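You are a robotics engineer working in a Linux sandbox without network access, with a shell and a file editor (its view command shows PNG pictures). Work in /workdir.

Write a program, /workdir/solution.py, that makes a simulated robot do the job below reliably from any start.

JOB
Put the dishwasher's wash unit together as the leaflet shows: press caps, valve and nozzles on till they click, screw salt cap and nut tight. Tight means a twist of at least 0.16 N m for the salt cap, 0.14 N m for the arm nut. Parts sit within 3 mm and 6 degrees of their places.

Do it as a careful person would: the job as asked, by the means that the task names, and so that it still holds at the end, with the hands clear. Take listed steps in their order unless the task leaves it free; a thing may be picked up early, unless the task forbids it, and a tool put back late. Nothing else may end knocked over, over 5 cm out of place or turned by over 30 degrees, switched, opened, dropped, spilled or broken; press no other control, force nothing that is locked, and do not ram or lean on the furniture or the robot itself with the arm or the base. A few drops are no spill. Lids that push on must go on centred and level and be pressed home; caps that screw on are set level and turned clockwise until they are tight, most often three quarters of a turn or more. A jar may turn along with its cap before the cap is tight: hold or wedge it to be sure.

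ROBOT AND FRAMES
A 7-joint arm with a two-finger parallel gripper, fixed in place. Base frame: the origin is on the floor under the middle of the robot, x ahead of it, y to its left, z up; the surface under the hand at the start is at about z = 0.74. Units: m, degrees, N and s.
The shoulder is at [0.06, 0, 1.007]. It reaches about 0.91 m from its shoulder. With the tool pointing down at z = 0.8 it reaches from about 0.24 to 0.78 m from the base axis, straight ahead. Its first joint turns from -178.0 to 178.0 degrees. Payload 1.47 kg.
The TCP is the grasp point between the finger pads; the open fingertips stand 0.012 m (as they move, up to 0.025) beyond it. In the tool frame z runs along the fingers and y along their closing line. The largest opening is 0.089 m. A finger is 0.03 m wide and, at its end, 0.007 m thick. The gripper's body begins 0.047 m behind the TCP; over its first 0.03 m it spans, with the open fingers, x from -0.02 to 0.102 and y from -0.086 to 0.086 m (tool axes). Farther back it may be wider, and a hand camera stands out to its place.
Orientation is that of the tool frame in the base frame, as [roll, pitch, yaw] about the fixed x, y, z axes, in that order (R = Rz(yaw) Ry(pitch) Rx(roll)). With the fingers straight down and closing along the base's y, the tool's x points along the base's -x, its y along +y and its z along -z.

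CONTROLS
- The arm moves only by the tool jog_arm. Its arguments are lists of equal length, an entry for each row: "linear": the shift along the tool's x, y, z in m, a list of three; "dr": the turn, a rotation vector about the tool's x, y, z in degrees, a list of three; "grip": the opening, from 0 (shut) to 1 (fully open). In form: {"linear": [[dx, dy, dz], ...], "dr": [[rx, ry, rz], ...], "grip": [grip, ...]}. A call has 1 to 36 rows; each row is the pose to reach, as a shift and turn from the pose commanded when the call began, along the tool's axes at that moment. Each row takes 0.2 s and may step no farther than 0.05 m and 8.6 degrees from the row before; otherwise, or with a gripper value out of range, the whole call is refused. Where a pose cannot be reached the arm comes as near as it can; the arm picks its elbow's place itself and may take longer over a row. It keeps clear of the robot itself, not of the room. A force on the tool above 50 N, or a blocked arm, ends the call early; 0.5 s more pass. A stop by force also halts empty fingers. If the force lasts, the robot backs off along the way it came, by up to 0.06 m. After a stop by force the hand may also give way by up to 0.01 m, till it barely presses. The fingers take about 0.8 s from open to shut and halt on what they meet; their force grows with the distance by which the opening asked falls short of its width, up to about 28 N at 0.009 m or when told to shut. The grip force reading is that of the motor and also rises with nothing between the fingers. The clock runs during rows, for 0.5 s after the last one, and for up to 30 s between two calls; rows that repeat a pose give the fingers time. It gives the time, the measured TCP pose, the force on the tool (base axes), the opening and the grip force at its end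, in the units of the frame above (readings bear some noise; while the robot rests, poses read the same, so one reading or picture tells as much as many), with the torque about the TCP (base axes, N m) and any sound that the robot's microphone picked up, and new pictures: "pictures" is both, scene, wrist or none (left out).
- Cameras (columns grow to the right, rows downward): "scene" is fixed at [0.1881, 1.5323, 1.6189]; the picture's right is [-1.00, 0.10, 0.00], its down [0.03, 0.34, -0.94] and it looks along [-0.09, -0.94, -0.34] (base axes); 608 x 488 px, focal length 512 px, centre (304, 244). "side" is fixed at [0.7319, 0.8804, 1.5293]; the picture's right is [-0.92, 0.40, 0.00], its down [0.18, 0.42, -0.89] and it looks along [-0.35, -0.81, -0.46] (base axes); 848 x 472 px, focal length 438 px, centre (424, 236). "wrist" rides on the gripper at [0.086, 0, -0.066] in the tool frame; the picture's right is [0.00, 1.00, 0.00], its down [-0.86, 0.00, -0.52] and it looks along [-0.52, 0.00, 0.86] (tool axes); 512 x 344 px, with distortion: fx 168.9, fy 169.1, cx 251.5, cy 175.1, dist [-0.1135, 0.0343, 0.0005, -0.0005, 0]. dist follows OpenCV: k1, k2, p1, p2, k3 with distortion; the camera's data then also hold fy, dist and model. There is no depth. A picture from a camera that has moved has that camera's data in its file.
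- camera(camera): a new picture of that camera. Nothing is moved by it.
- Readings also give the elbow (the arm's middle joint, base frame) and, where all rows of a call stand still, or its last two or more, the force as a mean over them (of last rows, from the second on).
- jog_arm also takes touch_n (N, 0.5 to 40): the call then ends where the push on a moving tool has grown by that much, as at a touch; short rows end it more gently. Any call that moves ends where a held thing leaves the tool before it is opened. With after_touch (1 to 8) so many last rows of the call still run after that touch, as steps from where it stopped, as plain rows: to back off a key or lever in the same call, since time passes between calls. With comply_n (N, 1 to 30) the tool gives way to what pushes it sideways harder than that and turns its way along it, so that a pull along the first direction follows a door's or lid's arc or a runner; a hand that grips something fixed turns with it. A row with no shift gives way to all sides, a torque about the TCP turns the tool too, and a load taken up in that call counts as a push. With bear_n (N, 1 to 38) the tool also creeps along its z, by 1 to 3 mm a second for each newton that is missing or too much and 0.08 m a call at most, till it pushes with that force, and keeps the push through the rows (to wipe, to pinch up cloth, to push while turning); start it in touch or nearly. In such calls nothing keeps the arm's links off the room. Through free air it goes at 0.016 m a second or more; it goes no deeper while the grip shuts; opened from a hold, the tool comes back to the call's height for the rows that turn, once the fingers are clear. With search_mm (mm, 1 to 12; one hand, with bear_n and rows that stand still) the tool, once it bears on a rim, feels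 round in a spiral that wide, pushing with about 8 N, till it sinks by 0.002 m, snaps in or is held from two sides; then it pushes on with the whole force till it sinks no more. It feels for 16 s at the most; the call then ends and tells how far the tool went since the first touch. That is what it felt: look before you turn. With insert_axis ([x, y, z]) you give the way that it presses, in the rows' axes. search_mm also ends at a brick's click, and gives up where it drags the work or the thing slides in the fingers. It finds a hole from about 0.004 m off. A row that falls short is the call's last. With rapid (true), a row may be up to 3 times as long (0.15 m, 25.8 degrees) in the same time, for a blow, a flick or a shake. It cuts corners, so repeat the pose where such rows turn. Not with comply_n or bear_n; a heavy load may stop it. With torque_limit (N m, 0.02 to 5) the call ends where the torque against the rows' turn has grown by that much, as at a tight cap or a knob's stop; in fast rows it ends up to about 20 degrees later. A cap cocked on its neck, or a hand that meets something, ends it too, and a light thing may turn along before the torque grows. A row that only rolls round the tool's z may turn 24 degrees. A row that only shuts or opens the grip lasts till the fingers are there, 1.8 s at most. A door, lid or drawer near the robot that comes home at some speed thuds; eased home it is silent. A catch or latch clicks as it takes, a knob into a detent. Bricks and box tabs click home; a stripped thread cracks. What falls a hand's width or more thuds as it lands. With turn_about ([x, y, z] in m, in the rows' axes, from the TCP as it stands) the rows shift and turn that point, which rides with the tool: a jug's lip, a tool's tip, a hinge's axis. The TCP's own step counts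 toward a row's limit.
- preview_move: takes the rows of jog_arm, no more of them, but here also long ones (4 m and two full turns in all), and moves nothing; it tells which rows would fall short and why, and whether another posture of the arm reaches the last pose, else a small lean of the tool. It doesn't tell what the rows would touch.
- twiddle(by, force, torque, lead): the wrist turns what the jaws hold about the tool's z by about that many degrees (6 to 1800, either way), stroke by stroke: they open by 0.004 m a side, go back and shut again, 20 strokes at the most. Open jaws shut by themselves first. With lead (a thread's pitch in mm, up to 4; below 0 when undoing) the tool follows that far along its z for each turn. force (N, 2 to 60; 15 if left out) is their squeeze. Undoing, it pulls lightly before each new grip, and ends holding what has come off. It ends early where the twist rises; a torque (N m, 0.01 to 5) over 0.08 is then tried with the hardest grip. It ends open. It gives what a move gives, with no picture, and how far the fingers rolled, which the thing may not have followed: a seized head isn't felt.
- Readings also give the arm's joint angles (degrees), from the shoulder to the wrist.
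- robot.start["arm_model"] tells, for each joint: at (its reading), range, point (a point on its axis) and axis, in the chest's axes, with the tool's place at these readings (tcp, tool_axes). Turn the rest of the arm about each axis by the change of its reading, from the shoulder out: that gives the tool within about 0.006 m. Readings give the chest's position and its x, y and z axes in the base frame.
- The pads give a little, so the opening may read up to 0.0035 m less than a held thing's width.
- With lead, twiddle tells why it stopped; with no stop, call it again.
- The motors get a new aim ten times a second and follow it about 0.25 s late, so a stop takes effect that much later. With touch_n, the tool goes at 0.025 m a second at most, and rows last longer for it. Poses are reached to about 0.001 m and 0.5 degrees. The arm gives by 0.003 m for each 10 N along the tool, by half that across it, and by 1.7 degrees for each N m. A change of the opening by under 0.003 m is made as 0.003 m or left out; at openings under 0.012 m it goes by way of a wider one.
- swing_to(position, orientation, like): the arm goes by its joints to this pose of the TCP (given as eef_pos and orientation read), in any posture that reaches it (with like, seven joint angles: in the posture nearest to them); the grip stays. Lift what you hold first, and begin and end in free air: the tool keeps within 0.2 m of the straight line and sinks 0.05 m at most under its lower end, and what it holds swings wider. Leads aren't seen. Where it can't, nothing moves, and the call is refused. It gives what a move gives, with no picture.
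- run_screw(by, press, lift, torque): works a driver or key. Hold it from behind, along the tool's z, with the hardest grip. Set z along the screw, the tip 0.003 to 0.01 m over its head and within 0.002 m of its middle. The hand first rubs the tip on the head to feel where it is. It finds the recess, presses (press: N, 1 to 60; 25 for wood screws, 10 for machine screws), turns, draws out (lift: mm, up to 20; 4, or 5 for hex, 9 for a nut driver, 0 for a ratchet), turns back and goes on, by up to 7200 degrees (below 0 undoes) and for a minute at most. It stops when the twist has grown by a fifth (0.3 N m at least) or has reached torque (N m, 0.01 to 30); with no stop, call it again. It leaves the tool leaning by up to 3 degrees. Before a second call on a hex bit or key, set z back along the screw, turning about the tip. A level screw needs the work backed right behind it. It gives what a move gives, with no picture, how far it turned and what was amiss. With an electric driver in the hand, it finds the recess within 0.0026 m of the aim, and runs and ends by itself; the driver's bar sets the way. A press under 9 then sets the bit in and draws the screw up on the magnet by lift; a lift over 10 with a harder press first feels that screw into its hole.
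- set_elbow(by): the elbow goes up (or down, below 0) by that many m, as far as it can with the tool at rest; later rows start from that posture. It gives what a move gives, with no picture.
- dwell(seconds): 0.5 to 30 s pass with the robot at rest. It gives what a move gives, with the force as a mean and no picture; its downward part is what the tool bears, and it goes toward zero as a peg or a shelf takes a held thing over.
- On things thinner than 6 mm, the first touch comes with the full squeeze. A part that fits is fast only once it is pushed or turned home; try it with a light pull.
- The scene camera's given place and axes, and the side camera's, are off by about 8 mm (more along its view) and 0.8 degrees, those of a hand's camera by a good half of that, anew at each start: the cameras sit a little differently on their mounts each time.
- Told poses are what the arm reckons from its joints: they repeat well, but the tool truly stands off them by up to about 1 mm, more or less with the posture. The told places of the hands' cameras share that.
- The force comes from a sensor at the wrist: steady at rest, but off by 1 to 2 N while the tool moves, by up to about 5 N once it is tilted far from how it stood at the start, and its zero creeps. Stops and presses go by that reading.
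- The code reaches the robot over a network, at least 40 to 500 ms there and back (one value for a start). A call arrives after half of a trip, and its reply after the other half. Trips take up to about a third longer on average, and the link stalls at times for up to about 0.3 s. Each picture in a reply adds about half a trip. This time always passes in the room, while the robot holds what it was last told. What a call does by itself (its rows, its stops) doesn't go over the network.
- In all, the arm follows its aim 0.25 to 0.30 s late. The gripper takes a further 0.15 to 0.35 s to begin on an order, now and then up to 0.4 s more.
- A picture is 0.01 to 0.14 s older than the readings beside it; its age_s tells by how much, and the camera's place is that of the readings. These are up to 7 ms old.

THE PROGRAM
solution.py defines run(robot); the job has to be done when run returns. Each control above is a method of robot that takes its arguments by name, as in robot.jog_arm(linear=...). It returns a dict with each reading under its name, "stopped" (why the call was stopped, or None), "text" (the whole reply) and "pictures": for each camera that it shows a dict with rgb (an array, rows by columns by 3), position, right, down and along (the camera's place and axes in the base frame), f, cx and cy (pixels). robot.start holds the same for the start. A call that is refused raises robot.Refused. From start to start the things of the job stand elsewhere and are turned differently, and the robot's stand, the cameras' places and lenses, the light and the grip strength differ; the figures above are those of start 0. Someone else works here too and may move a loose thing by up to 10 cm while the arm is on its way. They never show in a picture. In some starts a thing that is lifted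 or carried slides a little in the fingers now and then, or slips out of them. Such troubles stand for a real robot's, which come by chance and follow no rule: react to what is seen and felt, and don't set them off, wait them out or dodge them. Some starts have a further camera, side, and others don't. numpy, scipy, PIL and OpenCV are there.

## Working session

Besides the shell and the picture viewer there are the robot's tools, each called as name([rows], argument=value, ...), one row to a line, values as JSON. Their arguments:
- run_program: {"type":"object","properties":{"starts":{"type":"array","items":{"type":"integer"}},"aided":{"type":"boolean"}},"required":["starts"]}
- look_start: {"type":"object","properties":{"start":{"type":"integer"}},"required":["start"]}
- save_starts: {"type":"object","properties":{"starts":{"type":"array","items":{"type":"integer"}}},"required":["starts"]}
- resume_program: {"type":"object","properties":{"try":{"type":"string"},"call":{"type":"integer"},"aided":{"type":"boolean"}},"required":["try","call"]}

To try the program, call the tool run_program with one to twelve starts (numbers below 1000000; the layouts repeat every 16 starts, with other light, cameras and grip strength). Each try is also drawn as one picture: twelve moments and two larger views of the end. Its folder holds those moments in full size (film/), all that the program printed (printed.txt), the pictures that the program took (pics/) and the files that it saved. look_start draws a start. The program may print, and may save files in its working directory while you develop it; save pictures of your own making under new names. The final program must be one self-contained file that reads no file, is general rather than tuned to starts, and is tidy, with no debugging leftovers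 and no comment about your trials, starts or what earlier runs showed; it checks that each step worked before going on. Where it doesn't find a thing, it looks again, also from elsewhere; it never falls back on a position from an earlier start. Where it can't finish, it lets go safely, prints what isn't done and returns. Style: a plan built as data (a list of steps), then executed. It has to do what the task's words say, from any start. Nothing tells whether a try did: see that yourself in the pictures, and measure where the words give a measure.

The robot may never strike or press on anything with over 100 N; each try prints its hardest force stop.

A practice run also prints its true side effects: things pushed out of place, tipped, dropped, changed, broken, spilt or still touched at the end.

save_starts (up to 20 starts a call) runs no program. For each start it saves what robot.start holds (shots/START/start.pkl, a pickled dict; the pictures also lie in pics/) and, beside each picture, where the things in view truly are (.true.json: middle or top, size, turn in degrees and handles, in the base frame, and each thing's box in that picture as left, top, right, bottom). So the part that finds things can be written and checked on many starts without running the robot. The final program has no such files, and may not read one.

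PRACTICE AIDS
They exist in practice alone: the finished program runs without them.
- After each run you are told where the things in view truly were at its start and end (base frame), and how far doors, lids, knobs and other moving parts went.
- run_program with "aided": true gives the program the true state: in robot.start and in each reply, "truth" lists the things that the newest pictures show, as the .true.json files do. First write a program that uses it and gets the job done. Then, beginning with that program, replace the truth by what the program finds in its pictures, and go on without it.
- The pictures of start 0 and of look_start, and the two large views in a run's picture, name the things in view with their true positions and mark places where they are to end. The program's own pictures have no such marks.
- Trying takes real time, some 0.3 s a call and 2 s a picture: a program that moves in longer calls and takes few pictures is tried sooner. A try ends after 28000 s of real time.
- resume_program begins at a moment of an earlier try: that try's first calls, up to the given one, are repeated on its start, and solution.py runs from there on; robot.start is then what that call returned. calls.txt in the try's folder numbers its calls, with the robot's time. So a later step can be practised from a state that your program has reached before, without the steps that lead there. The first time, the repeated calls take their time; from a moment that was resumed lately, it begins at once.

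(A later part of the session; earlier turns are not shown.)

```bash
cd /workdir && cat src/50_looking.py; cat dev/rec.py dev/exp.py dev/exp3.py
```

```text
# --------------------------------------------------------------------------------------------------------- looking

FOUND, STILL_THERE = 0.5, 0.3
PLAIN_VIEW = 45
LEAFLET_REST = Pose(np.zeros(3), turn([1, 0, 0], 60))


def in_view(body, picture, blockers):
    return picture.shows(body.pose(body.shape.face), blockers).mean()


class Looker:
    """Moves the hand about and keeps the bench's record in line with the pictures."""

    def __init__(self, robot):
        self.arm = Arm(robot)
        self.bench = Bench()
        self.calibration = Calibration()
        self.held = None
        self.load = None

    def picture(self):
        return Picture(self.arm.shoot(), self.calibration)

    def way_to(self, goal, start=None, opening=None):
        hand = hand_shape(self.arm.opening, opening or self.arm.opening)
        return self.bench.room(self.held).route(start or self.arm.aim, goal, hand, self.load)

    def view_from(self, eye, tilt=0, facing=None):
        """Takes a picture with the camera at about this place."""
        room, hand = self.bench.room(self.held), hand_shape(self.arm.opening)
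        outward = azimuth(eye)
        liked = 0 if facing is None else wrap(facing - outward)
        options = []
        for roll in {liked, *range(-120, 121, 40)}:
            for lean in range(tilt, 46, 8):
                for rise in (0, 0.02, 0.05, 0.1):
                    axes = tool_axes(outward + roll, lean)
                    wished = Pose(eye + rise * UP - axes @ CAMERA, axes)
                    pose = drawn_in(wished).moved(-0.001 * level(outward))
                    pose = pose.moved(max(0.23 - apart(pose.p, SHOULDER), 0) * level(azimuth(pose.p)))
                    cost = abs(roll - liked) / 40 + (lean - tilt) / 8 + 100 * rise + 200 * apart(pose.p, wished.p)
                    if within_reach(pose):
                        options.append((cost, pose))
        pose = best_of(options, lambda pose: room.clearance(pose, hand, self.load), enough=0.02, least=0.012)
        if pose is None:
            raise Trouble("there is no room for a look")
        self.arm.move(self.way_to(pose), exact=False)
        return self.picture()

    def view_afar(self, bearing):
        return self.view_from(at_height(SHOULDER + 0.55 * level(bearing), 1.13), tilt=25)

    def view_around(self, middle, skew=0):
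        """Four pictures that cover a tray's worth of the table."""
        axes = turn(UP, azimuth(middle) + skew)
        return [self.view_from(at_height(middle + axes @ (out, side, 0), 0.99), tilt=20)
                for out, side in ((-0.07, -0.08), (0.08, -0.08), (0.08, 0.08), (-0.07, 0.08))]

    def find_base(self):
        """Looks to both sides of the hand till the base shows."""
        first, pictures = azimuth(self.arm.pose.p), []
        for swings in ((0,), (30,), (-30,), (60,), (-60,), (15, -15), (90, 45), (-45, -90)):
            pictures += [self.view_afar(np.clip(first + swing, -150, 150)) for swing in swings]
            base, match = search_base(pictures, SHOULDER + 0.3 * level(first), 0.7)
            log('   find base', round(match, 2))  #dev
            if match > 0.8:
                return base
        raise Trouble("the base was not found")

    def survey(self, step):
        """Finds the base, calibrates the camera on it, and finds the leaflet, the trays and the parts."""
        self.arm.retreat()
        bench = self.bench = Bench()
        bench.base = self.find_base()
        middle = bench.base.pose.p
        side = 1 if azimuth(self.arm.pose.p) < azimuth(middle) else -1
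        far = [self.view_afar(azimuth(middle) + side * swing) for swing in (-40, -20, 0, 20, 40)]
        self.calibrate(far)
        leaflets = search(LEAFLET, far, middle, 0.6, [bench.base], rest=LEAFLET_REST, floor=TABLE_Z, cell=0.004)
        bench.leaflet = leaflets[0][1] if leaflets and leaflets[0][0] > STILL_THERE else None
        near = [self.view_from(at_height(middle + CAMERA[0] * level(facing), 0.985), facing=facing)
                for facing in azimuth(middle) + np.array([-135, -45, 45, 135])]
        if self.calibrate(far + near) < 0.8:
            raise Trouble("the camera could not be calibrated on the base")
        for score, tray in search(TRAY, far + near, middle, 0.7, bench.fixtures(), floor=TABLE_Z, cell=0.004):
            if score > 0.4 and all(apart(tray.pose.p, other.pose.p) > 0.24 for other in bench.trays):
                bench.trays.append(tray)
        if not bench.trays:
            raise Trouble("no tray was found")
        found = []
        for tray in bench.trays:
            pictures = self.view_around(tray.pose.p)
            tray.pose = fit(tray, pictures, ON_FLOOR, [bench.base])[0].pose
            found += self.sightings(pictures + near, tray.pose.p)
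        self.record(found, FOUND)
        for part in bench.parts:
            self.find(part)
        dev_survey(self)  #dev

    def calibrate(self, pictures):
        """Calibrates the camera on the base; returns the match."""
        self.bench.base.pose, self.calibration, match = calibrate(self.bench.base, pictures, self.calibration.mount)
        log('   calibrated', round(match, 2))  #dev
        return match

    def sightings(self, pictures, middle, floor=TABLE_Z + 0.002):
        """Where the missing parts may stand, or lie if they have been lost: (score, name, body)."""
        missing = [part.name for part in self.bench.parts if not part.body]
        lost = [part.name for part in self.bench.parts if not part.body and part.doubtful]
        return [(score, name, body) for name in dict.fromkeys(missing)
                for shape, rest in KINDS[name].rests[:1 + (name in lost)]
                for score, body in search(shape, pictures, middle, 0.26, self.bench.fixtures(), rest, floor,
                                          count=3 + missing.count(name))]

    def record(self, sightings, least):
        """Shares out among the missing parts the places that are free and stand on a floor, as suits them all best."""
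        bench, places = self.bench, []
        known = [body for body in bench.bodies(self.held) if body not in bench.trays]
        for score, name, body in sorted(sightings, key=lambda entry: -entry[0]):
            drop = body.lowest - bench.floor_at(body.skin.mean(0))
            if score > least and abs(drop) < 0.012:
                body.pose = body.pose.moved(-drop * UP)
                if not any(map(body.overlaps, known)):
                    rivals = next((rivals for first, rivals in places if body.overlaps(first)), None)
                    if rivals:
                        rivals.setdefault(name, (score - 0.9 * least, body))
                    else:
                        places.append((body, {name: (score - 0.9 * least, body)}))
        missing = [part for part in bench.parts if not part.body]
        worth = [[rivals.get(part.name, [0])[0] for _, rivals in places] for part in missing]
        for row, column in zip(*linear_sum_assignment(np.reshape(worth, (len(missing), len(places))), maximize=True)):
            if worth[row][column]:
                missing[row].put(places[column][1][missing[row].name][1].pose)
                log('   record', missing[row].name, missing[row].body.pose.p * 1e3, round(worth[row][column] + 0.9 * least, 2), 'lean', round(missing[row].body.pose.lean), {k: round(v[0] + 0.9 * least, 2) for k, v in places[column][1].items()})  #dev

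    def look_again(self, middle, least=FOUND, skew=0):
        """Looks at the table round this point, strikes parts that have gone from the record, and finds missing ones."""
        bench, pictures = self.bench, self.view_around(middle, skew)
        for part in bench.loose():
            if part.body and part is not self.held and apart(part.body.pose.p, middle) < 0.22:
                if judge(part.body, pictures, ON_FLOOR, bench.bodies(part))[1] < STILL_THERE:
                    log('   struck', part.name)  #dev
                    part.strike()
        self.record(self.sightings(pictures, middle), least)
        if apart(middle, bench.base.pose.p) < 0.25:
            self.record(self.sightings(pictures, bench.base.pose.p, TABLE_Z + DECK * MM), least)

    def find(self, part):
        """Makes sure that the part is in the record, looking first where it was last seen."""
        places = [part.last_seen, *(tray.pose.p for tray in self.bench.trays), self.bench.base.pose.p]
        for least, skew in ((FOUND, 0), (0.35, 45)):
            for middle in places:
                if not part.body and middle is not None:
                    self.look_again(middle, least, skew)
        if not part.body:
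            raise Trouble(f"the {part.name} was not found")

    def examine(self, part):
        """Looks at a round part that has been lost from close by, to see whether it has fallen over, and which way."""
        blockers, floor = self.bench.bodies(part), part.body.lowest
        pictures = [self.view_from(part.top + 0.11 * UP)]
        body, match = posture(part.kind, pictures, at_height(part.middle, floor), blockers)
        log('   examined', round(body.pose.lean), round(heading(body.pose.R[:, 2])), round(match, 2))  #dev
        if body.pose.lean > 45 or match < 0.7:
            sides = heading(body.pose.R[:, 2]) + np.arange(0, 360, 90)
            pictures += [self.view_from(part.top + 0.09 * UP + 0.07 * level(side), facing=side) for side in sides]
            body, match = posture(part.kind, pictures, at_height(part.middle, floor), blockers)
            log('   examined', round(body.pose.lean), round(heading(body.pose.R[:, 2])), round(match, 2))  #dev
        part.put(body.pose.moved((floor - body.lowest) * UP))
        part.doubtful = False

    def look_at(self, part, facing):
        """Measures the part's place from straight above; tells whether it and its neighbours stand as recorded."""
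        bench, place = self.bench, part.body.pose.p
        ahead = 0.02 * bool(part.kind.shape.period) * level(facing)
        picture = self.view_from(part.top + ahead + 0.11 * UP, facing=facing)
        body, match = locate(part.body, picture, bench.bodies(part))
        score = match * colour_share(body, [picture], bench.bodies(part)) ** 0.5
        log('   nadir', (body.pose.p - place) * 1e3, round(match, 2), round(score, 2))  #dev
        part.put(Pose(at_height(body.pose.p, place[2]), body.pose.R))
        gone = [part] * bool(score < STILL_THERE)
        for other in bench.loose():
            if other is not part and other.body and apart(other.body.pose.p, place) < 0.15:
                blockers = bench.bodies(other)
                if in_view(other.body, picture, blockers) > 0.9:
                    score = judge(other.body, [picture], ON_FLOOR, blockers)[1]
                    if score < 0.35: log('   neighbour', other.name, round(score, 2))  #dev
                    gone += [other] * bool(score < 0.08)
        for other in gone:
            other.strike()
        if gone:
            self.look_again(place)
        return not gone

    def track_base(self, picture):
        """Corrects the poses of the base and the spray arm from a picture taken over them; tells whether it could."""
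        bench = self.bench
        load = [Body(self.load.shape, picture.tool @ self.load.pose)] if self.load else []
        others = [part.body for part in bench.parts
                  if part.body and part is not self.held and bench.on_base(part.body.pose.p)]
        base, match, count = sight(bench.base, picture, load + others)
        log('   base', (base.pose.p - bench.base.pose.p) * 1e3, round(wrap(base.pose.yaw - bench.base.pose.yaw), 2), round(match, 2), count)  #dev
        if match < 0.7 or count < 30:
            return False
        bench.move_base(base.pose)
        return not bench.part("spray arm").step or self.track_spray_arm(picture, load)

    def track_spray_arm(self, picture, load):
        """Finds how the spray arm, which spins freely, is turned, if enough of it shows; its nozzles go along."""
        bench = self.bench
        spray, nozzles = bench.part("spray arm"), [part for part in bench.fitted() if part.step.on]
        drums = tuple(drum(8, 14, 30, part.step.at[0]) for part in nozzles)
        shape = replace(SPRAY_ARM, drums=SPRAY_ARM.drums + drums, outlined=drums)
        blockers = load + [part.body for part in bench.fitted() if part.name == "arm nut"]
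        hub, last = bench.seat(spray.step).p, spray.body.pose.yaw

        def turned(yaw):
            poses = [standing(hub, yaw + change) for change in np.arange(-3, 3, 0.2)]
            body = likeliest(Body(shape, standing(hub, yaw)), picture, poses, blockers)
            return fit(body, [picture], (0.0003, 0.0003, 0.001, FIXED, 0.01, 0.05), blockers, body.pose.R, (2, 1.5, 1.5))

        body, match, count = turned(last)
        if match < 0.65 and count >= PLAIN_VIEW:
            others = [turned(last + change) for change in range(6, 175, 6)]
            rival = max(others, key=lambda entry: entry[1] * (entry[2] >= PLAIN_VIEW))
            if rival[1] > match + 0.15:
                body, match, count = rival
        log('   arm', body.pose.R.T @ (body.pose.p - hub) * 1e3, 'yaw', round(wrap(body.pose.yaw - bench.base.pose.yaw), 2), 'lean', round(body.pose.lean, 1), round(match, 2), count)  #dev
        if match > 0.35 and count >= PLAIN_VIEW:
            spray.put(standing(at_height(body.pose.p, hub[2]), last + wrap(body.pose.yaw - last, 180)))
            for part in nozzles:
                part.put(bench.seat(part.step))
        return match > 0.35

    def look_over_base(self):
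        """Brings the base's pose up to date from high above it, wherever it has gone; returns the pictures."""
        bench = self.bench
        pictures = self.view_around(bench.base.pose.p)
        if not sum(map(self.track_base, pictures)):
            pose = search_base(pictures, bench.base.pose.p, 0.35)[0].pose
            if apart(pose.p, bench.base.pose.p) < 0.15:
                bench.move_base(standing(pose.p, bench.base.pose.yaw + wrap(pose.yaw - bench.base.pose.yaw, 180)))
            if not sum(map(self.track_base, pictures)):
                raise Trouble("the base was not found")
        return pictures

    def check(self, part):
        """Makes sure that the part shows in its place: from where the hand is, or else from two other sides."""
        for look in range(3):
            facing = azimuth(part.top) + 140 * look - 210
            picture = self.view_from(part.top + 0.12 * UP, facing=facing) if look else self.picture()
            self.track_base(picture)
            body, score = judge(part.body, [picture], IN_PLACE, self.bench.bodies(part))
            log('   check', (body.pose.p - part.body.pose.p) * 1e3, round(wrap(body.pose.yaw - part.body.pose.yaw), 1), round(score, 2))  #dev
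            if score > STILL_THERE:
                return
        part.strike()
        raise Trouble(f"the {part.name} does not show in its place")


import pickle as _pk, time as _time
np.set_printoptions(precision=2, suppress=True, linewidth=200)
_LOG = open('log.txt', 'w', buffering=1)
def log(*a): print(*a, file=_LOG)
class _Rec:
    def __init__(s, r):
        s._r = r; s.start = r.start; s.Refused = r.Refused; s.n = 0; s.pics = 0; s.last = r.start
    def __getattr__(s, name):
        f = getattr(s._r, name)
        def g(**kw):
            s.n += 1
            try: o = f(**kw)
            except s._r.Refused as e:
                log(f'  #{s.n} {name} REFUSED {e}'); raise
            if name == 'camera':
                _pk.dump({**s.last, 'pictures': o['pictures']}, open(f'p{s.n:04d}.pkl', 'wb')); log(f'  #{s.n} picture'); return o
            if name == 'preview_move': return o
            s.last = o
            opts = {k: (np.round(v, 2).tolist() if not isinstance(v, str) else v) for k, v in kw.items() if k not in ('linear', 'dr', 'grip')}
            known = ('time', 'eef_pos', 'orientation', 'wrist_force', 'wrist_torque', 'grip_width', 'grip_force', 'joint angles', 'elbow', 'chest', 'joints allow', 'mean force')
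            extra = [l for l in o['text'].split('\n') if l.strip() and not l.startswith(known)]
            log(f"  #{s.n} t{o['time']:.0f} {name[:7]} {len(kw.get('grip', []))} {opts or ''} p{np.round(np.array(o['eef_pos'])*1e3,1).tolist()} F{np.round(o['wrist_force'],1).tolist()} Tz{o['wrist_torque'][2]:.2f} w{o['grip_width']*1e3:.1f}/{o['grip_force']:.0f} j3,7 {o['joint angles'][2]:.0f},{o['joint angles'][6]:.0f}", *extra)
            return o
        return g
_run = run
def run(robot):
    t = _time.time(); r = _Rec(robot)
    try: _run(r)
    except Exception:
        import traceback; log(traceback.format_exc()); print(traceback.format_exc()[-600:])
    log('real', round(_time.time() - t), 'cpu', round(_time.process_time()), 'calls', r.n)


def dev_survey(s):
    bench = s.bench
    c = s.calibration; _pk.dump((c.mount.p, c.mount.R, c.white, c.offset), open('cal.pkl', 'wb')); log('offset', np.array(c.offset) * 1e3)
    log('base', bench.base.pose.p * 1e3, bench.base.pose.yaw, 'leaflet', bench.leaflet and bench.leaflet.pose.p * 1e3, 'missing', [p.name for p in bench.parts if not p.body])
    f = lambda x: x and (x.pose.p, x.pose.R)
    _pk.dump(dict(base=f(bench.base), leaflet=f(bench.leaflet), trays=[f(t) for t in bench.trays], parts=[f(p.body) for p in bench.parts]), open('bench.pkl', 'wb'))

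def _note(s, step, tag, look=False):
    if look: s.track_base(s.picture())
    seat = s.bench.seat(step); R = seat.R[:, :2] * np.sign(step.at[0])
    log('   X', tag, 'e', (s.load_pose.p - seat.p) @ R * 1e3, 'd', round(step.entry - s.height, 1), 'F', s.arm.force @ R, round(s.arm.force[2], 1))
Fitter.note = _note

class _Done(BaseException): pass
def _pry_trials(f):
    import random, os
    b, arm = f.bench, f.arm
    part = next(p for p in b.parts if b.rim_under(p)); log('cwd', os.getcwd())
    arm.retreat()
    def take(across, hold):
        for _ in range(2): f.look_at(part, azimuth(part.top))
        tray, inward = b.rim_under(part)
        opts = [standing(part.body.pose.p, heading(inward) + s) for s in ((90, -90) if across else (0, 180))]
        g = grasp_of(part.kind, 0, 0, 0, hold)
        pose = min(opts, key=lambda p: abs(wrist_turn(p @ g.tool)))
        f.reach_over(part, pose @ g.tool, g.width + PLAY); f.close_on(part, pose, g)
        return arm.aim, inward, np.cross(UP, inward)
    def go(rows, tag):
        stop = arm.follow(line(arm.aim, rows[0], 0.002, 3) + rows[1:] + rows[-1:] * 2)
        log('   P', tag, 'F', arm.force, 'T', np.array(arm.reply['wrist_torque']), 'w', round(arm.opening * 1e3, 1), stop or '')
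    def free(pose):
        go([pose.moved(0.012 * UP)], 'lift'); f.picture()
        return arm.force[2] > -1.0 and f.holds()
    def back(start):
        arm.follow(line(arm.aim, start.moved(0.012 * UP), 0.003, 3)) if twist_between(arm.aim, start)[1].any() else 0
        arm.touch(start, 0.002); f.let_go(); f.rise()
        part.put(standing(at_height(part.body.pose.p, 0.744), 0))
    def A():
        start, inward, along = take(True, 16.5)
        heel = start([0, 0, fingertip(0.016)]) + 0.015 * inward
        go([start.moved(8 * give(heel))], 'press')
        for a in (8, 16, 24, 28):
            go([start.turned(along, k, heel).moved(8 * give(heel)) for k in (a - 4, a - 2, a)], f'tip {a}'); f.picture()
        return free(start.turned(along, 28, heel)) or back(start)
    def B():
        start, inward, along = take(True, 8.5)
        up = start.moved(0.005 * UP); go([up], 'hang')
        for a in (6, -6, 10, -10):
            go([up.turned(UP, a, up.p)], f'twist {a}'); f.picture()
        if abs(arm.twist) > 0:
            go([up.turned(UP, 8 * np.sin(k * np.pi / 2), up.p) for k in range(33)], 'wiggle'); f.picture()
        return free(start) or back(start)
    def C():
        start, inward, along = take(True, 14)
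        c = at_height(start.p, 0.748); lift = 0.004 * UP
        for a in (8, 16, 24, 0, 24, 0):
            go([start.turned(along, a, c).moved(lift)], f'rock {a}'); f.picture()
        return free(start) or back(start)
    def D():
        start, inward, along = take(False, 8.5)
        c = at_height(start.p, 0.748); lift = 0.004 * UP
        for a in (8, 16, 0, -16, 0):
            go([start.turned(inward, a, c).moved(lift)], f'rock along {a}'); f.picture()
        return free(start) or back(start)
    order = [[A, C, D, B], [C, A, B, D], [D, B, A, C], [B, D, C, A]][int(np.argmin([abs(_first[0] - x) for x in _known]))]
    for fn in order:
        log('=====', 'pry', fn.__name__)
        try:
            if fn(): log('   FREE'); break
        except Trouble as t:
            log('   TROUBLE', t); f.held = f.load = None; arm.set_opening(0.026); f.rise(); arm.retreat()
    raise _Done
_known = [0.4513, 0.4414, 0.4577, 0.4619]
_perform = Fitter.perform
def _capped(s, step):
    if s.arm.reply['time'] > 1750: log('   CAPPED'); raise _Done
    _perform(s, step)
    if step.action == 'survey' and any(s.bench.rim_under(p) for p in s.bench.parts): _pry_trials(s)
Fitter.perform = _capped
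_run0 = _run
def _run(robot):
    global _first; _first = robot.start['eef_pos']
    try: _run0(robot)
    except _Done: pass
```

```bash
cd /workdir && cat src/20_vision.py | sed -n 1,432p
```

```text
# ---------------------------------------------------------------------------------------------------- pictures

@dataclass(eq=False)
class Body:
    shape: Shape
    pose: Pose

    @property
    def skin(self):
        return self.pose(self.shape.skin)

    @property
    def lowest(self):
        return self.skin[:, 2].min()

    def gap_to(self, points):
        return self.shape.distance(self.pose.local(points)).min(initial=1.0)

    def overlaps(self, other):
        near = apart(self.pose.p, other.pose.p) < 0.4
        return near and min(self.gap_to(other.skin), other.gap_to(self.skin)) < -0.0015


def sample(image, uv, how=cv2.INTER_LINEAR):
    """The image's values at these pixels."""
    count = uv.size // 2
    grid = np.zeros((count // 256 + 1, 256, 2), np.float32)
    grid.reshape(-1, 2)[:count] = uv.reshape(-1, 2)
    values = cv2.remap(image, grid, None, how, borderMode=cv2.BORDER_REPLICATE)
    return values.reshape(-1, *image.shape[2:])[:count].reshape(uv.shape[:-1] + image.shape[2:])


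def ramp(value, zero, one):
    return np.clip((value - zero) / (one - zero), 0, 1)


HUES = {"blue": (-0.33, 0.47), "yellow": (0.15, -0.72), "orange": (0.52, -0.55), "red": (0.8, -0.08),
        "green": (-0.45, -0.42), "teal": (-0.25, -0.06), "wood": (0.19, -0.25)}
LIGHTNESS = {"white": (0.15, 0.45, 8, 9), "grey": (-0.6, -0.25, 0.45, 0.75), "black": (-9, -8, -0.35, 0.05),
             "paper": (-9, -8, 8, 9), "mesh": (-1.0, -0.6, 8, 9)}


def colour_likeness(image, free, colour):
    """Hues are told by log(R/G) and log(B/G); neutral tones by their lightness against the ground nearby."""
    logs = np.log(image + 8)
    chroma = logs[..., ::2] - logs[..., 1:2]
    strength = np.linalg.norm(chroma, axis=2)

    def hue(name):
        typical = np.array(HUES[name])
        agreement = chroma @ unit(typical) / (strength + 1e-6)
        return ramp(strength / np.linalg.norm(typical), 0.45, 0.75) * ramp(agreement, 0.88, 0.96)

    if colour in HUES:
        return hue(colour).astype(np.float32)
    ground = (np.maximum(hue("teal"), hue("wood")) + 0.01) * free + 1e-6
    light = ndimage.gaussian_filter((logs[..., 2] * ground)[::4, ::4], 6) / ndimage.gaussian_filter(ground[::4, ::4], 6)
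    lightness = logs.max(2) - cv2.resize(light, image.shape[1::-1])
    a, b, c, d = LIGHTNESS[colour]
    return (ramp(strength, 0.22, 0.12) * ramp(lightness, a, b) * ramp(lightness, d, c)).astype(np.float32)


@dataclass(frozen=True, eq=False)
class Calibration:
    """The camera's pose against its told one, the steady offset in the tool's told place, and the colour of white."""
    mount: Pose = Pose(np.zeros(3))
    offset: tuple = (0, 0, 0)
    white: tuple = (1, 1, 1)


class Picture:
    """A picture of the hand camera, with the tool's pose and the part of it that the hand leaves free."""

    def __init__(self, reply, calibration):
        shot = reply["pictures"]["wrist"]
        self.image = cv2.GaussianBlur(shot["rgb"].astype(np.float32), (0, 0), 0.6)
        self.told = Pose(np.array(shot["position"]), np.column_stack([shot["right"], shot["down"], shot["along"]]))
        self.focal = np.array([shot["f"], shot.get("fy", shot["f"])])
        self.centre = np.array([shot["cx"], shot["cy"]]) - 0.5
        self.distortion = shot.get("dist", np.zeros(5))
        self.tool = tool_pose(reply)
        self.opening = reply["grip_width"]
        self.adopt(calibration)

    def adopt(self, calibration):
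        self.camera = self.told.moved(calibration.offset) @ calibration.mount
        self.white = calibration.white
        self.maps = {}
        self.free = np.zeros(self.image.shape[:2], np.uint8)
        self.free[4:262, 4:-4] = 1
        tip, inner = fingertip(self.opening), self.opening / 2
        for side in (1, -1):
            finger = [(x, side * y, z) for x in (-0.017, 0.017)
                      for y, z in ((inner - 0.001, tip + 0.002), (inner + 0.010, tip + 0.002),
                                   (inner - 0.001, tip - 0.04), (inner + 0.018, tip - 0.04))]
            link = [(x, side * y, z) for x in (-0.02, 0.022)
                    for y, z in ((inner - 0.001, tip - 0.036), (inner + 0.034, tip - 0.036),
                                 (0.01, -0.047), (inner + 0.05, -0.047))]
            for corners in (finger, link):
                hull = cv2.convexHull(self.project(self.tool(corners)).astype(np.int32))
                cv2.fillConvexPoly(self.free, hull, 0)

    def project(self, points):
        local = self.camera.local(points)
        depth = np.maximum(local[..., 2], 1e-3)
        x, y = np.clip(local[..., 0] / depth, -4, 4), np.clip(local[..., 1] / depth, -4, 4)
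        k1, k2, p1, p2, k3 = self.distortion
        r2 = x * x + y * y
        gain = 1 + r2 * (k1 + r2 * (k2 + r2 * k3))
        bent = np.stack([x * gain + 2 * p1 * x * y + p2 * (r2 + 2 * x * x),
                         y * gain + p1 * (r2 + 2 * y * y) + 2 * p2 * x * y], -1)
        return self.centre + self.focal * bent

    def shows(self, points, blockers=(), margin=0.0015):
        """Which points are in the picture, and hidden neither by the hand nor by the blockers."""
        shown = sample(self.free, self.project(points), cv2.INTER_NEAREST) > 0
        for other in blockers:
            hidden = other.shape.hides(other.pose.local(self.camera.p), other.pose.local(points).reshape(-1, 3), margin)
            shown &= ~hidden.reshape(shown.shape)
        return shown

    def tinted(self):
        """The picture in its hues alone, in which black and white look the same."""
        twin, balanced = copy.copy(self), (self.image / self.white).astype(np.float32)
        twin.image = 2.5 * (balanced - balanced.mean(2, keepdims=True))
        return twin

    def colours(self, points):
        return sample(self.image, self.project(points))

    def likeness(self, colour):
        """For each pixel, 0 to 1: how well it agrees with the named colour."""
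        if colour not in self.maps:
            self.maps[colour] = colour_likeness(self.image / self.white, self.free, colour)
        return self.maps[colour]

    def outline(self, body, blockers=()):
        """The body's edges as they should show here: points, pixels, pixel normals and brightness signs."""
        eye = body.pose.local(self.camera.p)
        points, tangents, signs = body.shape.outline(eye)
        placed = body.pose(points)
        shown = self.shows(placed, blockers) & ~body.shape.hides(eye, points, -0.0003)
        placed, tangents = placed[shown], tangents[shown] @ body.pose.R.T
        pixels = self.project(placed)
        along = unit(self.project(placed + 1e-4 * tangents) - pixels)
        return placed, pixels, np.c_[along[:, 1], -along[:, 0]], signs[shown]

    def edge_offsets(self, pixels, normals, signs, reach):
        """How far along each normal the best edge lies (pixels), and how strong it is."""
        steps = np.arange(-reach - 1, reach + 1.01, 0.25)
        line = pixels[:, None] + steps[None, :, None] * normals[:, None]
        across = normals[:, None, ::-1] * [0.8, -0.8]
        profile = sum(sample(self.image, line + k * across, cv2.INTER_CUBIC) for k in (-1, 0, 1)) / 3
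        strength = edge_strength(profile[:, 4:] - profile[:, :-4], signs[:, None])
        steps = steps[2:-2]
        before, here, after = strength[:, :-2], strength[:, 1:-1], strength[:, 2:]
        peaks = np.where((here >= before) & (here > after), here, 0)
        best = (peaks * np.exp(-(steps[1:-1] / reach) ** 2)).argmax(1)
        rows = np.arange(len(best))
        a, b, c = before[rows, best], here[rows, best], after[rows, best]
        return steps[best + 1] + 0.125 * np.clip((a - c) / (a - 2 * b + c - 1e-6), -1, 1), peaks[rows, best]


def edge_strength(slope, signs):
    return np.where(signs == 0, np.sqrt((slope ** 2).mean(-1)), slope.mean(-1) * signs)


def tool_pose(reply):
    return Pose(np.array(reply["eef_pos"], float),
                Rotation.from_euler("xyz", reply["orientation"], degrees=True).as_matrix())


# ---------------------------------------------------------------------------------------------- fitting outlines

WEAKEST_EDGE = 3.0
EDGE_NOISE = 0.5
LOOSE, FIXED = 1.0, 1e-5
ON_FLOOR = (0.01, 0.01, 0.0005, FIXED, FIXED, 0.1)
IN_PLACE = (0.001, 0.001, FIXED, FIXED, FIXED, 0.03)


def pixel_gradients(picture, points, normals):
    """How fast the points move along their normals in the picture as they are shifted (pixels a metre)."""
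    pixels = picture.project(points)
    return np.column_stack([((picture.project(points + 1e-5 * axis) - pixels) * normals).sum(1) / 1e-5
                            for axis in np.eye(3)])


def edge_equations(picture, body, blockers, reach):
    """Weighted equations on the shift of the body's edge points: points, gradients, misses; and the counts."""
    points, pixels, normals, signs = picture.outline(body, blockers)
    if len(points) == 0:
        return points, points, np.zeros(0), np.zeros(2)
    offsets, strength = picture.edge_offsets(pixels, normals, signs, reach)
    trust = np.clip(strength / WEAKEST_EDGE - 0.7, 0, 1) / (1 + (offsets / (0.35 * reach)) ** 2)
    weight = np.sqrt(trust) / EDGE_NOISE
    matched = (strength > WEAKEST_EDGE) & (abs(offsets) < 0.9)
    gradients = pixel_gradients(picture, points, normals)
    return points, gradients * weight[:, None], offsets * weight, np.array([matched.sum(), len(points)])


def fit(body, pictures, spread, blockers=(), axes=np.eye(3), reaches=(4, 3, 2, 1.5, 1.5)):
    """Moves the body onto its edges. spread tells how far it may shift along the axes and turn about them.

    Returns the body, the share of its edge points that match, and their number."""
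    start, twist = body.pose, np.zeros(6)
    both = np.kron(np.eye(2), axes)
    prior = both @ np.diag(1 / np.asarray(spread, float) ** 2) @ both.T
    counts = np.zeros(2)
    for reach in reaches:
        normal, right, counts = prior.copy(), -prior @ twist, np.zeros(2)
        for picture in pictures:
            points, gradients, misses, count = edge_equations(picture, body, blockers, reach)
            rows = np.c_[gradients, np.cross(points - body.pose.p, gradients)]
            normal += rows.T @ rows
            right += rows.T @ misses
            counts += count
        twist += np.linalg.solve(normal, right)
        body = Body(body.shape, start.nudged(twist))
    return body, counts[0] / max(counts[1], 1), int(counts[1])


def likeliest(body, picture, poses, blockers=()):
    """The body at the one of these nearby poses at which most of its edges show."""
    points, _, normals, signs = picture.outline(body, blockers)
    if len(points) == 0:
        return body
    pixels = picture.project(np.array([pose(body.pose.local(points)) for pose in poses]))
    slope = sample(picture.image, pixels + normals / 2) - sample(picture.image, pixels - normals / 2)
    votes = np.sqrt(np.clip(edge_strength(slope, signs), 0, 10 * WEAKEST_EDGE)).sum(1)
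    return Body(body.shape, poses[votes.argmax()])


def locate(body, picture, blockers, rise=0.0007):
    """Fits a body that stands within a few millimetres of its pose; returns it and the share of matching edges."""
    if body.shape.colour == "mesh" and body.pose.p[2] < TABLE_Z + 0.02:
        picture = picture.tinted()
    steps = np.arange(-0.004, 0.0041, 0.0004)
    body = likeliest(body, picture, [body.pose.moved((x, y, 0)) for x in steps for y in steps], blockers)
    reaches = (4, 3, 2, 1.5, 1.5) if body.shape.period or on_its_side(body.pose) else (1.5, 1.5, 1.5)
    return fit(body, [picture], (0.01, 0.01, rise, FIXED, FIXED, 0.1), blockers, reaches=reaches)[:2]


def sight(body, picture, blockers=(), rise=0.001):
    """Fits a large body that may stand a centimetre off its pose, in several ways if need be; returns the best fit."""
    spread = (0.005, 0.005, rise, FIXED, FIXED, 0.03)
    found = [fit(body, [picture], spread, blockers)]
    if found[0][1] < 0.9:
        steps = np.arange(-0.012, 0.0121, 0.001)
        poses = [body.pose.moved((x, y, z)) for x in steps for y in steps for z in (-rise, 0, rise)]
        found.append(fit(likeliest(body, picture, poses, blockers), [picture], spread, blockers))
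        found.append(fit(body, [picture], spread, blockers, reaches=(12, 9, 6, 4, 3, 2, 1.5, 1.5)))
    return max(found, key=lambda entry: entry[1])


def posture(kind, pictures, place, blockers):
    """How a round part rests near this place, from close pictures, the first from above: its body and its match."""
    steps, found = np.arange(-0.01, 0.0101, 0.0008), []
    for shape, rest in kind.rests:
        for yaw in range(0, 360, 12) if on_its_side(rest) else [0]:
            pose = standing(place, yaw) @ rest
            poses = [pose.moved((x, y, 0)) for x in steps for y in steps]
            found.append(fit(likeliest(Body(shape, pose), pictures[0], poses, blockers), pictures, ON_FLOOR, blockers))
    lying = on_its_side(max(found, key=lambda entry: entry[1])[0].pose)
    found = [entry for entry in found if on_its_side(entry[0].pose) == lying]
    return max(found, key=lambda entry: (entry[1] - 0.5) * entry[2] + 4 * (entry[0].pose.lean < 45))[:2]


def has_slid(load, first, picture):
    """Whether the body held in the tool's frame shows shifted between the first picture and this one."""
    region = np.zeros_like(first.free)
    cv2.fillConvexPoly(region, cv2.convexHull(first.project(first.tool(load.skin)).astype(np.int32)), 1)
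    v, u = np.nonzero(cv2.dilate(region, np.ones((5, 1))) & cv2.erode(first.free, np.ones((7, 3))))
    before, now = (np.sqrt(abs(cv2.Sobel(np.log(p.image + 20), cv2.CV_32F, 0, 1)).sum(2)) for p in (first, picture))
    agreement = {shift: np.corrcoef(before[v, u], sample(now, np.c_[u, v + shift]))[0, 1]
                 for shift in np.arange(-9, 9.1, 0.25)}
    best = max(agreement, key=agreement.get)
    log('   slid', best, round(agreement[best], 2), round(agreement[0], 2))  #dev
    return abs(best) > 1.3 and agreement[best] > agreement[0] + 0.12


def reading_offset(pictures):
    """The part of the gap between the told places of tool and camera that does not turn with the tool."""
    rows = [np.c_[picture.tool.R, np.eye(3)] for picture in pictures] + [np.c_[np.zeros((3, 3)), 0.3 * np.eye(3)]]
    gaps = [picture.tool.p - picture.told.p for picture in pictures] + [np.zeros(3)]
    return np.linalg.lstsq(np.vstack(rows), np.concatenate(gaps), rcond=None)[0][3:]


def calibrate(base, pictures, mount):
    """Fits the base's place on the table together with the camera's mount, from pictures at several wrist turns.

    The first rounds go by where the base is sighted in each picture alone, the last ones by its edges. Its grey deck
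    is the measure of white. Returns the base's pose, the calibration and the share of matching edges."""
    offset, sightings = reading_offset(pictures), []
    for picture in pictures:
        picture.adopt(Calibration(mount, offset))
        seen, match, _ = sight(base, picture, rise=0.008)
        points, pixels, normals, _ = picture.outline(seen)
        sightings.append((seen.pose.local(points), pixels, normals, ramp(match, 0.55, 0.95) ** 2 / EDGE_NOISE))
    prior = np.diag(1 / np.array([LOOSE, LOOSE, 0.0003, FIXED, FIXED, LOOSE] + [0.01] * 3 + [0.02] * 3) ** 2)
    start, twist = base.pose, np.zeros(12)
    for reach in (None, None, 3, 2, 2, 1.5, 1.5):
        normal, right, counts = prior.copy(), -prior @ twist, np.zeros(2)
        for picture, (marks, pixels, normals, weight) in zip(pictures, sightings):
            picture.adopt(Calibration(mount.nudged(twist[6:]), offset))
            if reach:
                points, gradients, misses, count = edge_equations(picture, base, (), reach)
                counts += count
            else:
                points = base.pose(marks)
                gradients = weight * pixel_gradients(picture, points, normals)
                misses = weight * ((pixels - picture.project(points)) * normals).sum(1)
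            axes = picture.told.R
            rows = np.c_[gradients, np.cross(points - base.pose.p, gradients),
                         -gradients @ axes, -np.cross(points - picture.camera.p, gradients) @ axes]
            normal += rows.T @ rows
            right += rows.T @ misses
        twist += np.linalg.solve(normal, right)
        base = Body(base.shape, start.nudged(twist[:6]))
    face = base.pose(base.shape.face)
    white = np.median(np.vstack([picture.colours(face)[picture.shows(face)] for picture in pictures]), axis=0)
    tool_z = pictures[0].told.R.T @ pictures[0].tool.R[:, 2]
    calibration = Calibration(mount.nudged(twist[6:]).moved((base.pose.p[2] - TABLE_Z) * tool_z), offset,
                              white / white.mean())
    for picture in pictures:
        picture.adopt(calibration)
    return standing(at_height(base.pose.p, TABLE_Z), base.pose.yaw), calibration, counts[0] / max(counts[1], 1)


# ------------------------------------------------------------------------------------------------ finding things

def templates(shape, rest, height, cell):
    """For each turn of the thing as it rests: kernels for its colour and for the run of its edges near this height."""
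    points, tangents, _ = shape.outline(rest.local(10 * UP))
    points, tangents = rest(points), tangents @ rest.R.T
    near = (abs(points[:, 2] - height) < 0.016) & (abs(tangents[:, 2]) < 0.9)
    points, tangents, face = points[near], tangents[near], rest(shape.face)
    runs = np.arctan2(tangents[:, 1], tangents[:, 0])
    size = np.linalg.norm(points[:, :2], axis=1).max()
    half = int(size / cell) + 3
    period = shape.period or 180 * on_its_side(rest)

    def kernel(at, values):
        cells = np.rint(at[:, :2] / cell).astype(int).clip(-half, half) + half
        grid = np.zeros((2 * half + 1,) * 2, np.float32)
        np.add.at(grid, (cells[:, 1], cells[:, 0]), values / len(at))
        return grid

    for yaw in np.arange(0, period, min(20, np.degrees(2.5 * cell / size))) if period else [0]:
        R, doubled = turn(UP, yaw), 2 * (runs + np.radians(yaw))
        yield yaw, [kernel(face @ R.T, 1), *(kernel(points @ R.T, w) for w in (1, np.cos(doubled), np.sin(doubled)))]


def candidates(shape, rest, pictures, middle, radius, floor, blockers, cell, count):
    """The likeliest poses of a thing that rests on this floor, from the pictures laid over one another at its top."""
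    height = float(np.median(rest(shape.face)[:, 2]))
    steps = np.arange(-radius, radius, cell)
    grid = np.stack([*np.meshgrid(middle[0] + steps, middle[1] + steps), np.full((len(steps),) * 2, floor + height)], -1)
    colour, along, aslant, total = np.zeros((4, *grid.shape[:2]), np.float32)
    for picture in pictures:
        rays = grid - picture.camera.p
        weight = (rays[..., 2] / (rays ** 2).sum(-1)) ** 2 * (np.hypot(rays[..., 0], rays[..., 1]) < -1.7 * rays[..., 2])
        weight[weight > 0] *= picture.shows(grid[weight > 0], blockers)
        pixels = picture.project(grid)
        view = cv2.GaussianBlur(np.log(sample(picture.image, pixels) + 20), (0, 0), 0.7)
        gx, gy = (cv2.Sobel(view, cv2.CV_32F, *order, scale=1 / 8) for order in ((1, 0), (0, 1)))
        energy = (gx ** 2 + gy ** 2).mean(2) + 0.02 ** 2
        colour += weight * sample(picture.likeness(shape.colour), pixels)
        along += weight * (gy ** 2 - gx ** 2).mean(2) / energy
        aslant += weight * -2 * (gx * gy).mean(2) / energy
        total += weight
    seen = (total > 0).astype(np.float32)
    colour, along, aslant = (layer / (total + 1e-6) for layer in (colour, along, aslant))
    best, best_yaw = np.zeros((2, *seen.shape))
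    for yaw, (face, edge, cosine, sine) in templates(shape, rest, height, cell):
        edges = cv2.filter2D(along, -1, cosine) + cv2.filter2D(aslant, -1, sine)
        score = np.maximum(edges, 0) * cv2.filter2D(colour, -1, face) / np.maximum(cv2.filter2D(seen, -1, edge), 0.6)
        best_yaw[score > best] = yaw
        best = np.maximum(best, score)
    peaks = np.argwhere((best == ndimage.maximum_filter(best, 9)) & (best > 0.04))
    peaks = sorted(map(tuple, peaks), key=lambda at: -best[at])[:count]
    return [standing(at_height(grid[at], floor), best_yaw[at]) @ rest for at in peaks]


def colour_share(body, pictures, blockers=(), points=None):
    """How much of the body's colour shows at its face, or at other points of its frame."""
    points = body.pose(body.shape.face if points is None else points)
    values = [sample(p.likeness(body.shape.colour), p.project(points))[p.shows(points, blockers)] for p in pictures]
    values = np.concatenate(values)
    return float(values.mean()) if len(values) else 0.0


def best_views(body, pictures, blockers, count=4):
    """The pictures that show the body best."""
    face = body.pose(body.shape.face)

    def worth(picture):
        ray = face.mean(0) - picture.camera.p
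        return picture.shows(face, blockers).mean() * (ray[2] / (ray @ ray)) ** 2

    ranked = sorted(pictures, key=worth, reverse=True)
    return [p for p in ranked[:count] if worth(p) >= 0.2 * worth(ranked[0])]


def judge(body, pictures, spread, blockers):
    """Fits the body; returns it and a score from 0 to 1 for how well its edges and its colour agree."""
    pictures = best_views(body, pictures, blockers)
    body, edges, count = fit(body, pictures, spread, blockers)
    score = edges * colour_share(body, pictures, blockers) ** 0.5 * min(1, count / 20)
    if body.shape.ground is not None and body.lowest < TABLE_Z + 0.02:
        score *= 1 - 0.6 * colour_share(body, pictures, [body, *blockers], body.shape.ground) ** 2
    return body, score


def search(shape, pictures, middle, radius, blockers=(), rest=Pose(np.zeros(3)), floor=TABLE_Z + 0.002, cell=0.0015,
           count=4):
    """The places where a thing of this shape may be, as (score, body), the best first."""
    spread = [0.01, 0.01, 0.002, FIXED, FIXED, 0.1]
    found = [judge(Body(shape, pose), pictures, spread, blockers)[::-1]
             for pose in candidates(shape, rest, pictures, middle, radius, floor, blockers, cell, count)]
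    return sorted(found, key=lambda entry: -entry[0])



def search_base(pictures, middle, radius):
    """The likeliest place of the base, whose ends look much alike, and the share of its edges that match there."""
    found = [(Body(BASE, Pose(middle)), 0, 0)]
    for _, base in search(BASE, pictures, middle, radius, floor=TABLE_Z, cell=0.004, count=3)[:2]:
        picture = best_views(base, pictures, ())[0]
        found += [sight(Body(BASE, base.pose @ standing((0, 0, 0), yaw)), picture, rise=0.01) for yaw in (0, 180)]
    return max(found, key=lambda entry: entry[1] * (entry[2] > 100))[:2]
```

```bash
cd /workdir && cat dev/ed.py dev/mock.py dev/view.py; ls runs | tail -20; ls dev
```

```text
def edit(p, *pairs):
    s=open('/workdir/'+p).read()
    for a,b in pairs:
        assert s.count(a)==1,(p,a,s.count(a))
        s=s.replace(a,b)
    open('/workdir/'+p,'w').write(s)
import sys,pickle,time,os,glob
os.makedirs('/tmp/mock',exist_ok=True);os.chdir('/tmp/mock')
sys.path.insert(0,'/workdir')
import solution as S
from solution import *
class Fake:
    class Refused(Exception):pass
    def __init__(s):
        s.pose=Pose(np.array([.45,.2,1.0]),tool_axes(30));s.w=.0888;s.t=0;s.T=0;s.start=s.reply();s.width=0;s.n=0;s.stuck=0
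    def reply(s,**k):
        return {'time':s.t,'eef_pos':s.pose.p.tolist(),'orientation':Rotation.from_matrix(s.pose.R).as_euler('xyz',degrees=True).tolist(),'wrist_force':[0,0,0.],'wrist_torque':[0,0,s.T],'grip_width':s.w,'grip_force':0,'joint angles':[0]*7,'text':'','stopped':None,**k}
    def swing_to(s,position,orientation,like):
        s.pose=Pose(np.array(position),Rotation.from_euler('xyz',orientation,degrees=True).as_matrix());s.t+=3;return s.reply()
    def jog_arm(s,linear,dr,grip,**o):
        assert 1<=len(linear)<=36
        a=s.pose;prev=a;F=s.F;st=s.step;s.n+=1;stop=None;text=''
        for l,r in zip(linear,dr):
            p=a@Pose(np.array(l),turn(r,1));sh,sp=twist_between(prev,p)
            assert np.linalg.norm(sh)<=.05 and np.linalg.norm(sp)<=8.6,(sh,sp)
            if overreach(p)>.006 or abs(wrist_turn(p))>160: print('   UNREACH',st,overreach(p),wrist_turn(p))
            s.t+=.2
            if o.get('touch_n')==3 and sh[2]>1e-4:
                if F.held:
                    foot=(p@F.load.pose).p;lim=over_deck(foot,st.rest+(3 if not s.stuck and st.rest<st.entry and s.n%4==0 else 0))[2] if F.bench.on_base(foot) else .744
                    if foot[2]<lim: p=p.moved((lim-foot[2])*UP);stop='touch';s.stuck=1
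                elif s.w<.002 and p([0,0,fingertip(0)])[2]<over_deck(p.p,st.rest+KINDS[st.part].top+2)[2]: stop='touch';s.click=2
            prev=p
            if stop:break
        s.click=getattr(s,'click',0)-1
        if s.click==0:text='heard: snap'
        s.pose=prev;s.w=max(grip[-1]*.0888,s.width if grip[-1]==0 and (F.held or s.closing) else 0);s.t+=.7
        if 'torque_limit' in o and F.held.turned+280>360*(st.rest-st.home)/st.pitch: stop='torque';s.T=.12
        elif s.T: s.T=s.T+.03 if grip[-1]==0 else 0
        return s.reply(text=text,stopped=stop)
def patch(fake,d):
    def survey(s,step):
        fake.F=s;s.arm.retreat()
        B=s.bench;B.base=Body(BASE,Pose(at_height(d['base'][0],.74),d['base'][1]));B.leaflet=Body(LEAFLET,Pose(*d['leaflet']));B.trays=[Body(TRAY,Pose(*t)) for t in d['trays']]
        for p,x in zip(B.parts,d['parts']):p.put(Pose(*x))
    L=S.Looker
    L.survey=survey;L.picture=lambda s:None
    def look_at(s,part,facing): s.view_from(part.top+UP*.11,facing=facing);return True
    def track(s,p):
        sp=s.bench.part('spray arm')
        if fake.step.action=='align' and not hasattr(fake,'al'): fake.al=1;sp.put(standing(sp.body.pose.p,sp.body.pose.yaw+20))
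        return True
    L.look_at=look_at;L.track_base=track;S.has_slid=lambda *a:False;L.check=lambda s,p:0;S.locate=lambda b,p,bl,**k:(b,1);S.in_view=lambda *a:0
    L.look_again=lambda s,m,*a:s.view_around(m)
    S.Fitter.push_in=lambda *a:True
    if not hasattr(S.Handler,'_c'): S.Handler._c=S.Handler.close_on;S.Fitter._p=S.Fitter.perform
    def perform(s,step): fake.step=step;fake.stuck=0;fake.closing=0;S.Fitter._p(s,step)
    S.Fitter.perform=perform
    def close_on(s,part,pose,grasp):
        fake.width=grasp.width;fake.closing=1;S.Handler._c(s,part,pose,grasp);fake.closing=0
        gap=s.bench.room(part).shaft(pose@grasp.tool,hand_shape(grasp.width+PLAY),.04);tilt=180-grasp.tool.lean
        if gap<.004 or tilt>1 or abs(grasp.tool.p[0])>.002: print(f'   {part.name} gap {gap*1e3:.1f} tilt {tilt:.0f} x {grasp.tool.p[0]*1e3:.0f};',end='')
    S.Handler.close_on=close_on
S.log=lambda *a:print('\n',*a) if 'TROUBLE' in str(a[0]) or 'Traceback' in str(a[0]) or os.environ.get('V') else None
for s in sys.argv[1:]:
    f=Fake();patch(f,pickle.load(open(f'/workdir/dev/benches/{s}.pkl','rb')));t=time.time();print('layout',s,end='');S._run(f);print('  sim',round(f.t),'calls',f.n,'cpu',round(time.time()-t))
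from data import *
import os
def pic(run,n):
    d=f'/workdir/runs/{run}/';p,R,w,*o=pickle.load(open(d+'cal.pkl','rb'))
    r=pickle.load(open(d+f'p{n:04d}.pkl','rb'));P=Picture(r,Calibration(Pose(p,R),o[0] if o else (0,0,0),w));P.reply=r;P.raw=r['pictures']['wrist']['rgb'];return P
def crop(P,at=None,half=48,k=5,bodies=(),label=''):
    u,v=P.project(P.tool([0,0,.025]) if at is None else at).round().astype(int)
    u=np.clip(u,half,512-half);v=np.clip(v,half,344-half)
    im=cv2.resize(P.raw[v-half:v+half,u-half:u+half,::-1],None,fx=k,fy=k,interpolation=cv2.INTER_CUBIC)
    for b in bodies:
        for a,c in P.outline(b)[1]: cv2.circle(im,(int(round((a-u+half+.5)*k-.5)),int(round((c-v+half+.5)*k-.5))),1,(255,0,255),-1)
    cv2.putText(im,str(label),(3,14),0,.5,(0,255,255),1);return im
def sheet(ims,cols,name='a'):
    ims=list(ims);ims+=[ims[0]*0]*(-len(ims)%cols)
    cv2.imwrite(f'/workdir/pics/{name}.png',np.vstack([np.hstack(ims[i:i+cols]) for i in range(0,len(ims),cols)]))
if __name__=='__main__':
    run=sys.argv[1];ns=[int(x) for x in sys.argv[3:]]
    if sys.argv[2]=='full': sheet([cv2.putText(pic(run,n).raw[:300,:,::-1].copy(),str(n),(3,14),0,.5,(0,255,255),1) for n in ns],min(3,len(ns)))
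    else: sheet([crop(pic(run,n),half=int(sys.argv[2]),k=max(2,160//int(sys.argv[2])),label=n) for n in ns],min(4,len(ns)))
012_start10
012_start11
012_start12
012_start14
012_start15
012_start2
012_start31
012_start8
014_start15
014_start17
014_start18
014_start20
014_start22
014_start23
014_start25
014_start26
014_start29
014_start31
014_start47
014_start63
D.pkl
M.pkl
ba0.py
ba1.py
benches
collect.py
data.py
ed.py
ends.py
exp.py
exp2.py
exp3.py
fitbase.py
heights.py
hov.py
lib0.py
low.py
mkbench.py
mock.py
nadirs.py
noz.py
noz2.py
noz3.py
o1.py
o2.py
poses96.pkl
probes.py
rec.py
rows.pkl
sol.py
survey.py
t1.py
t10.py
t11.py
t12.py
t13.py
t14.py
t15.py
t16.py
t2.py
t20.py
t21.py
t22.py
t23.py
t24.py
t25.py
t26.py
t27.py
t28.py
t3.py
t30.py
t31.py
t32.py
t33.py
t34.py
t35.py
t36.py
t37.py
t38.py
t39.py
t4.py
t40.py
t41.py
t5.py
t6.py
t7.py
t8.py
t9.py
view.py
vis0.py
x1.py
```

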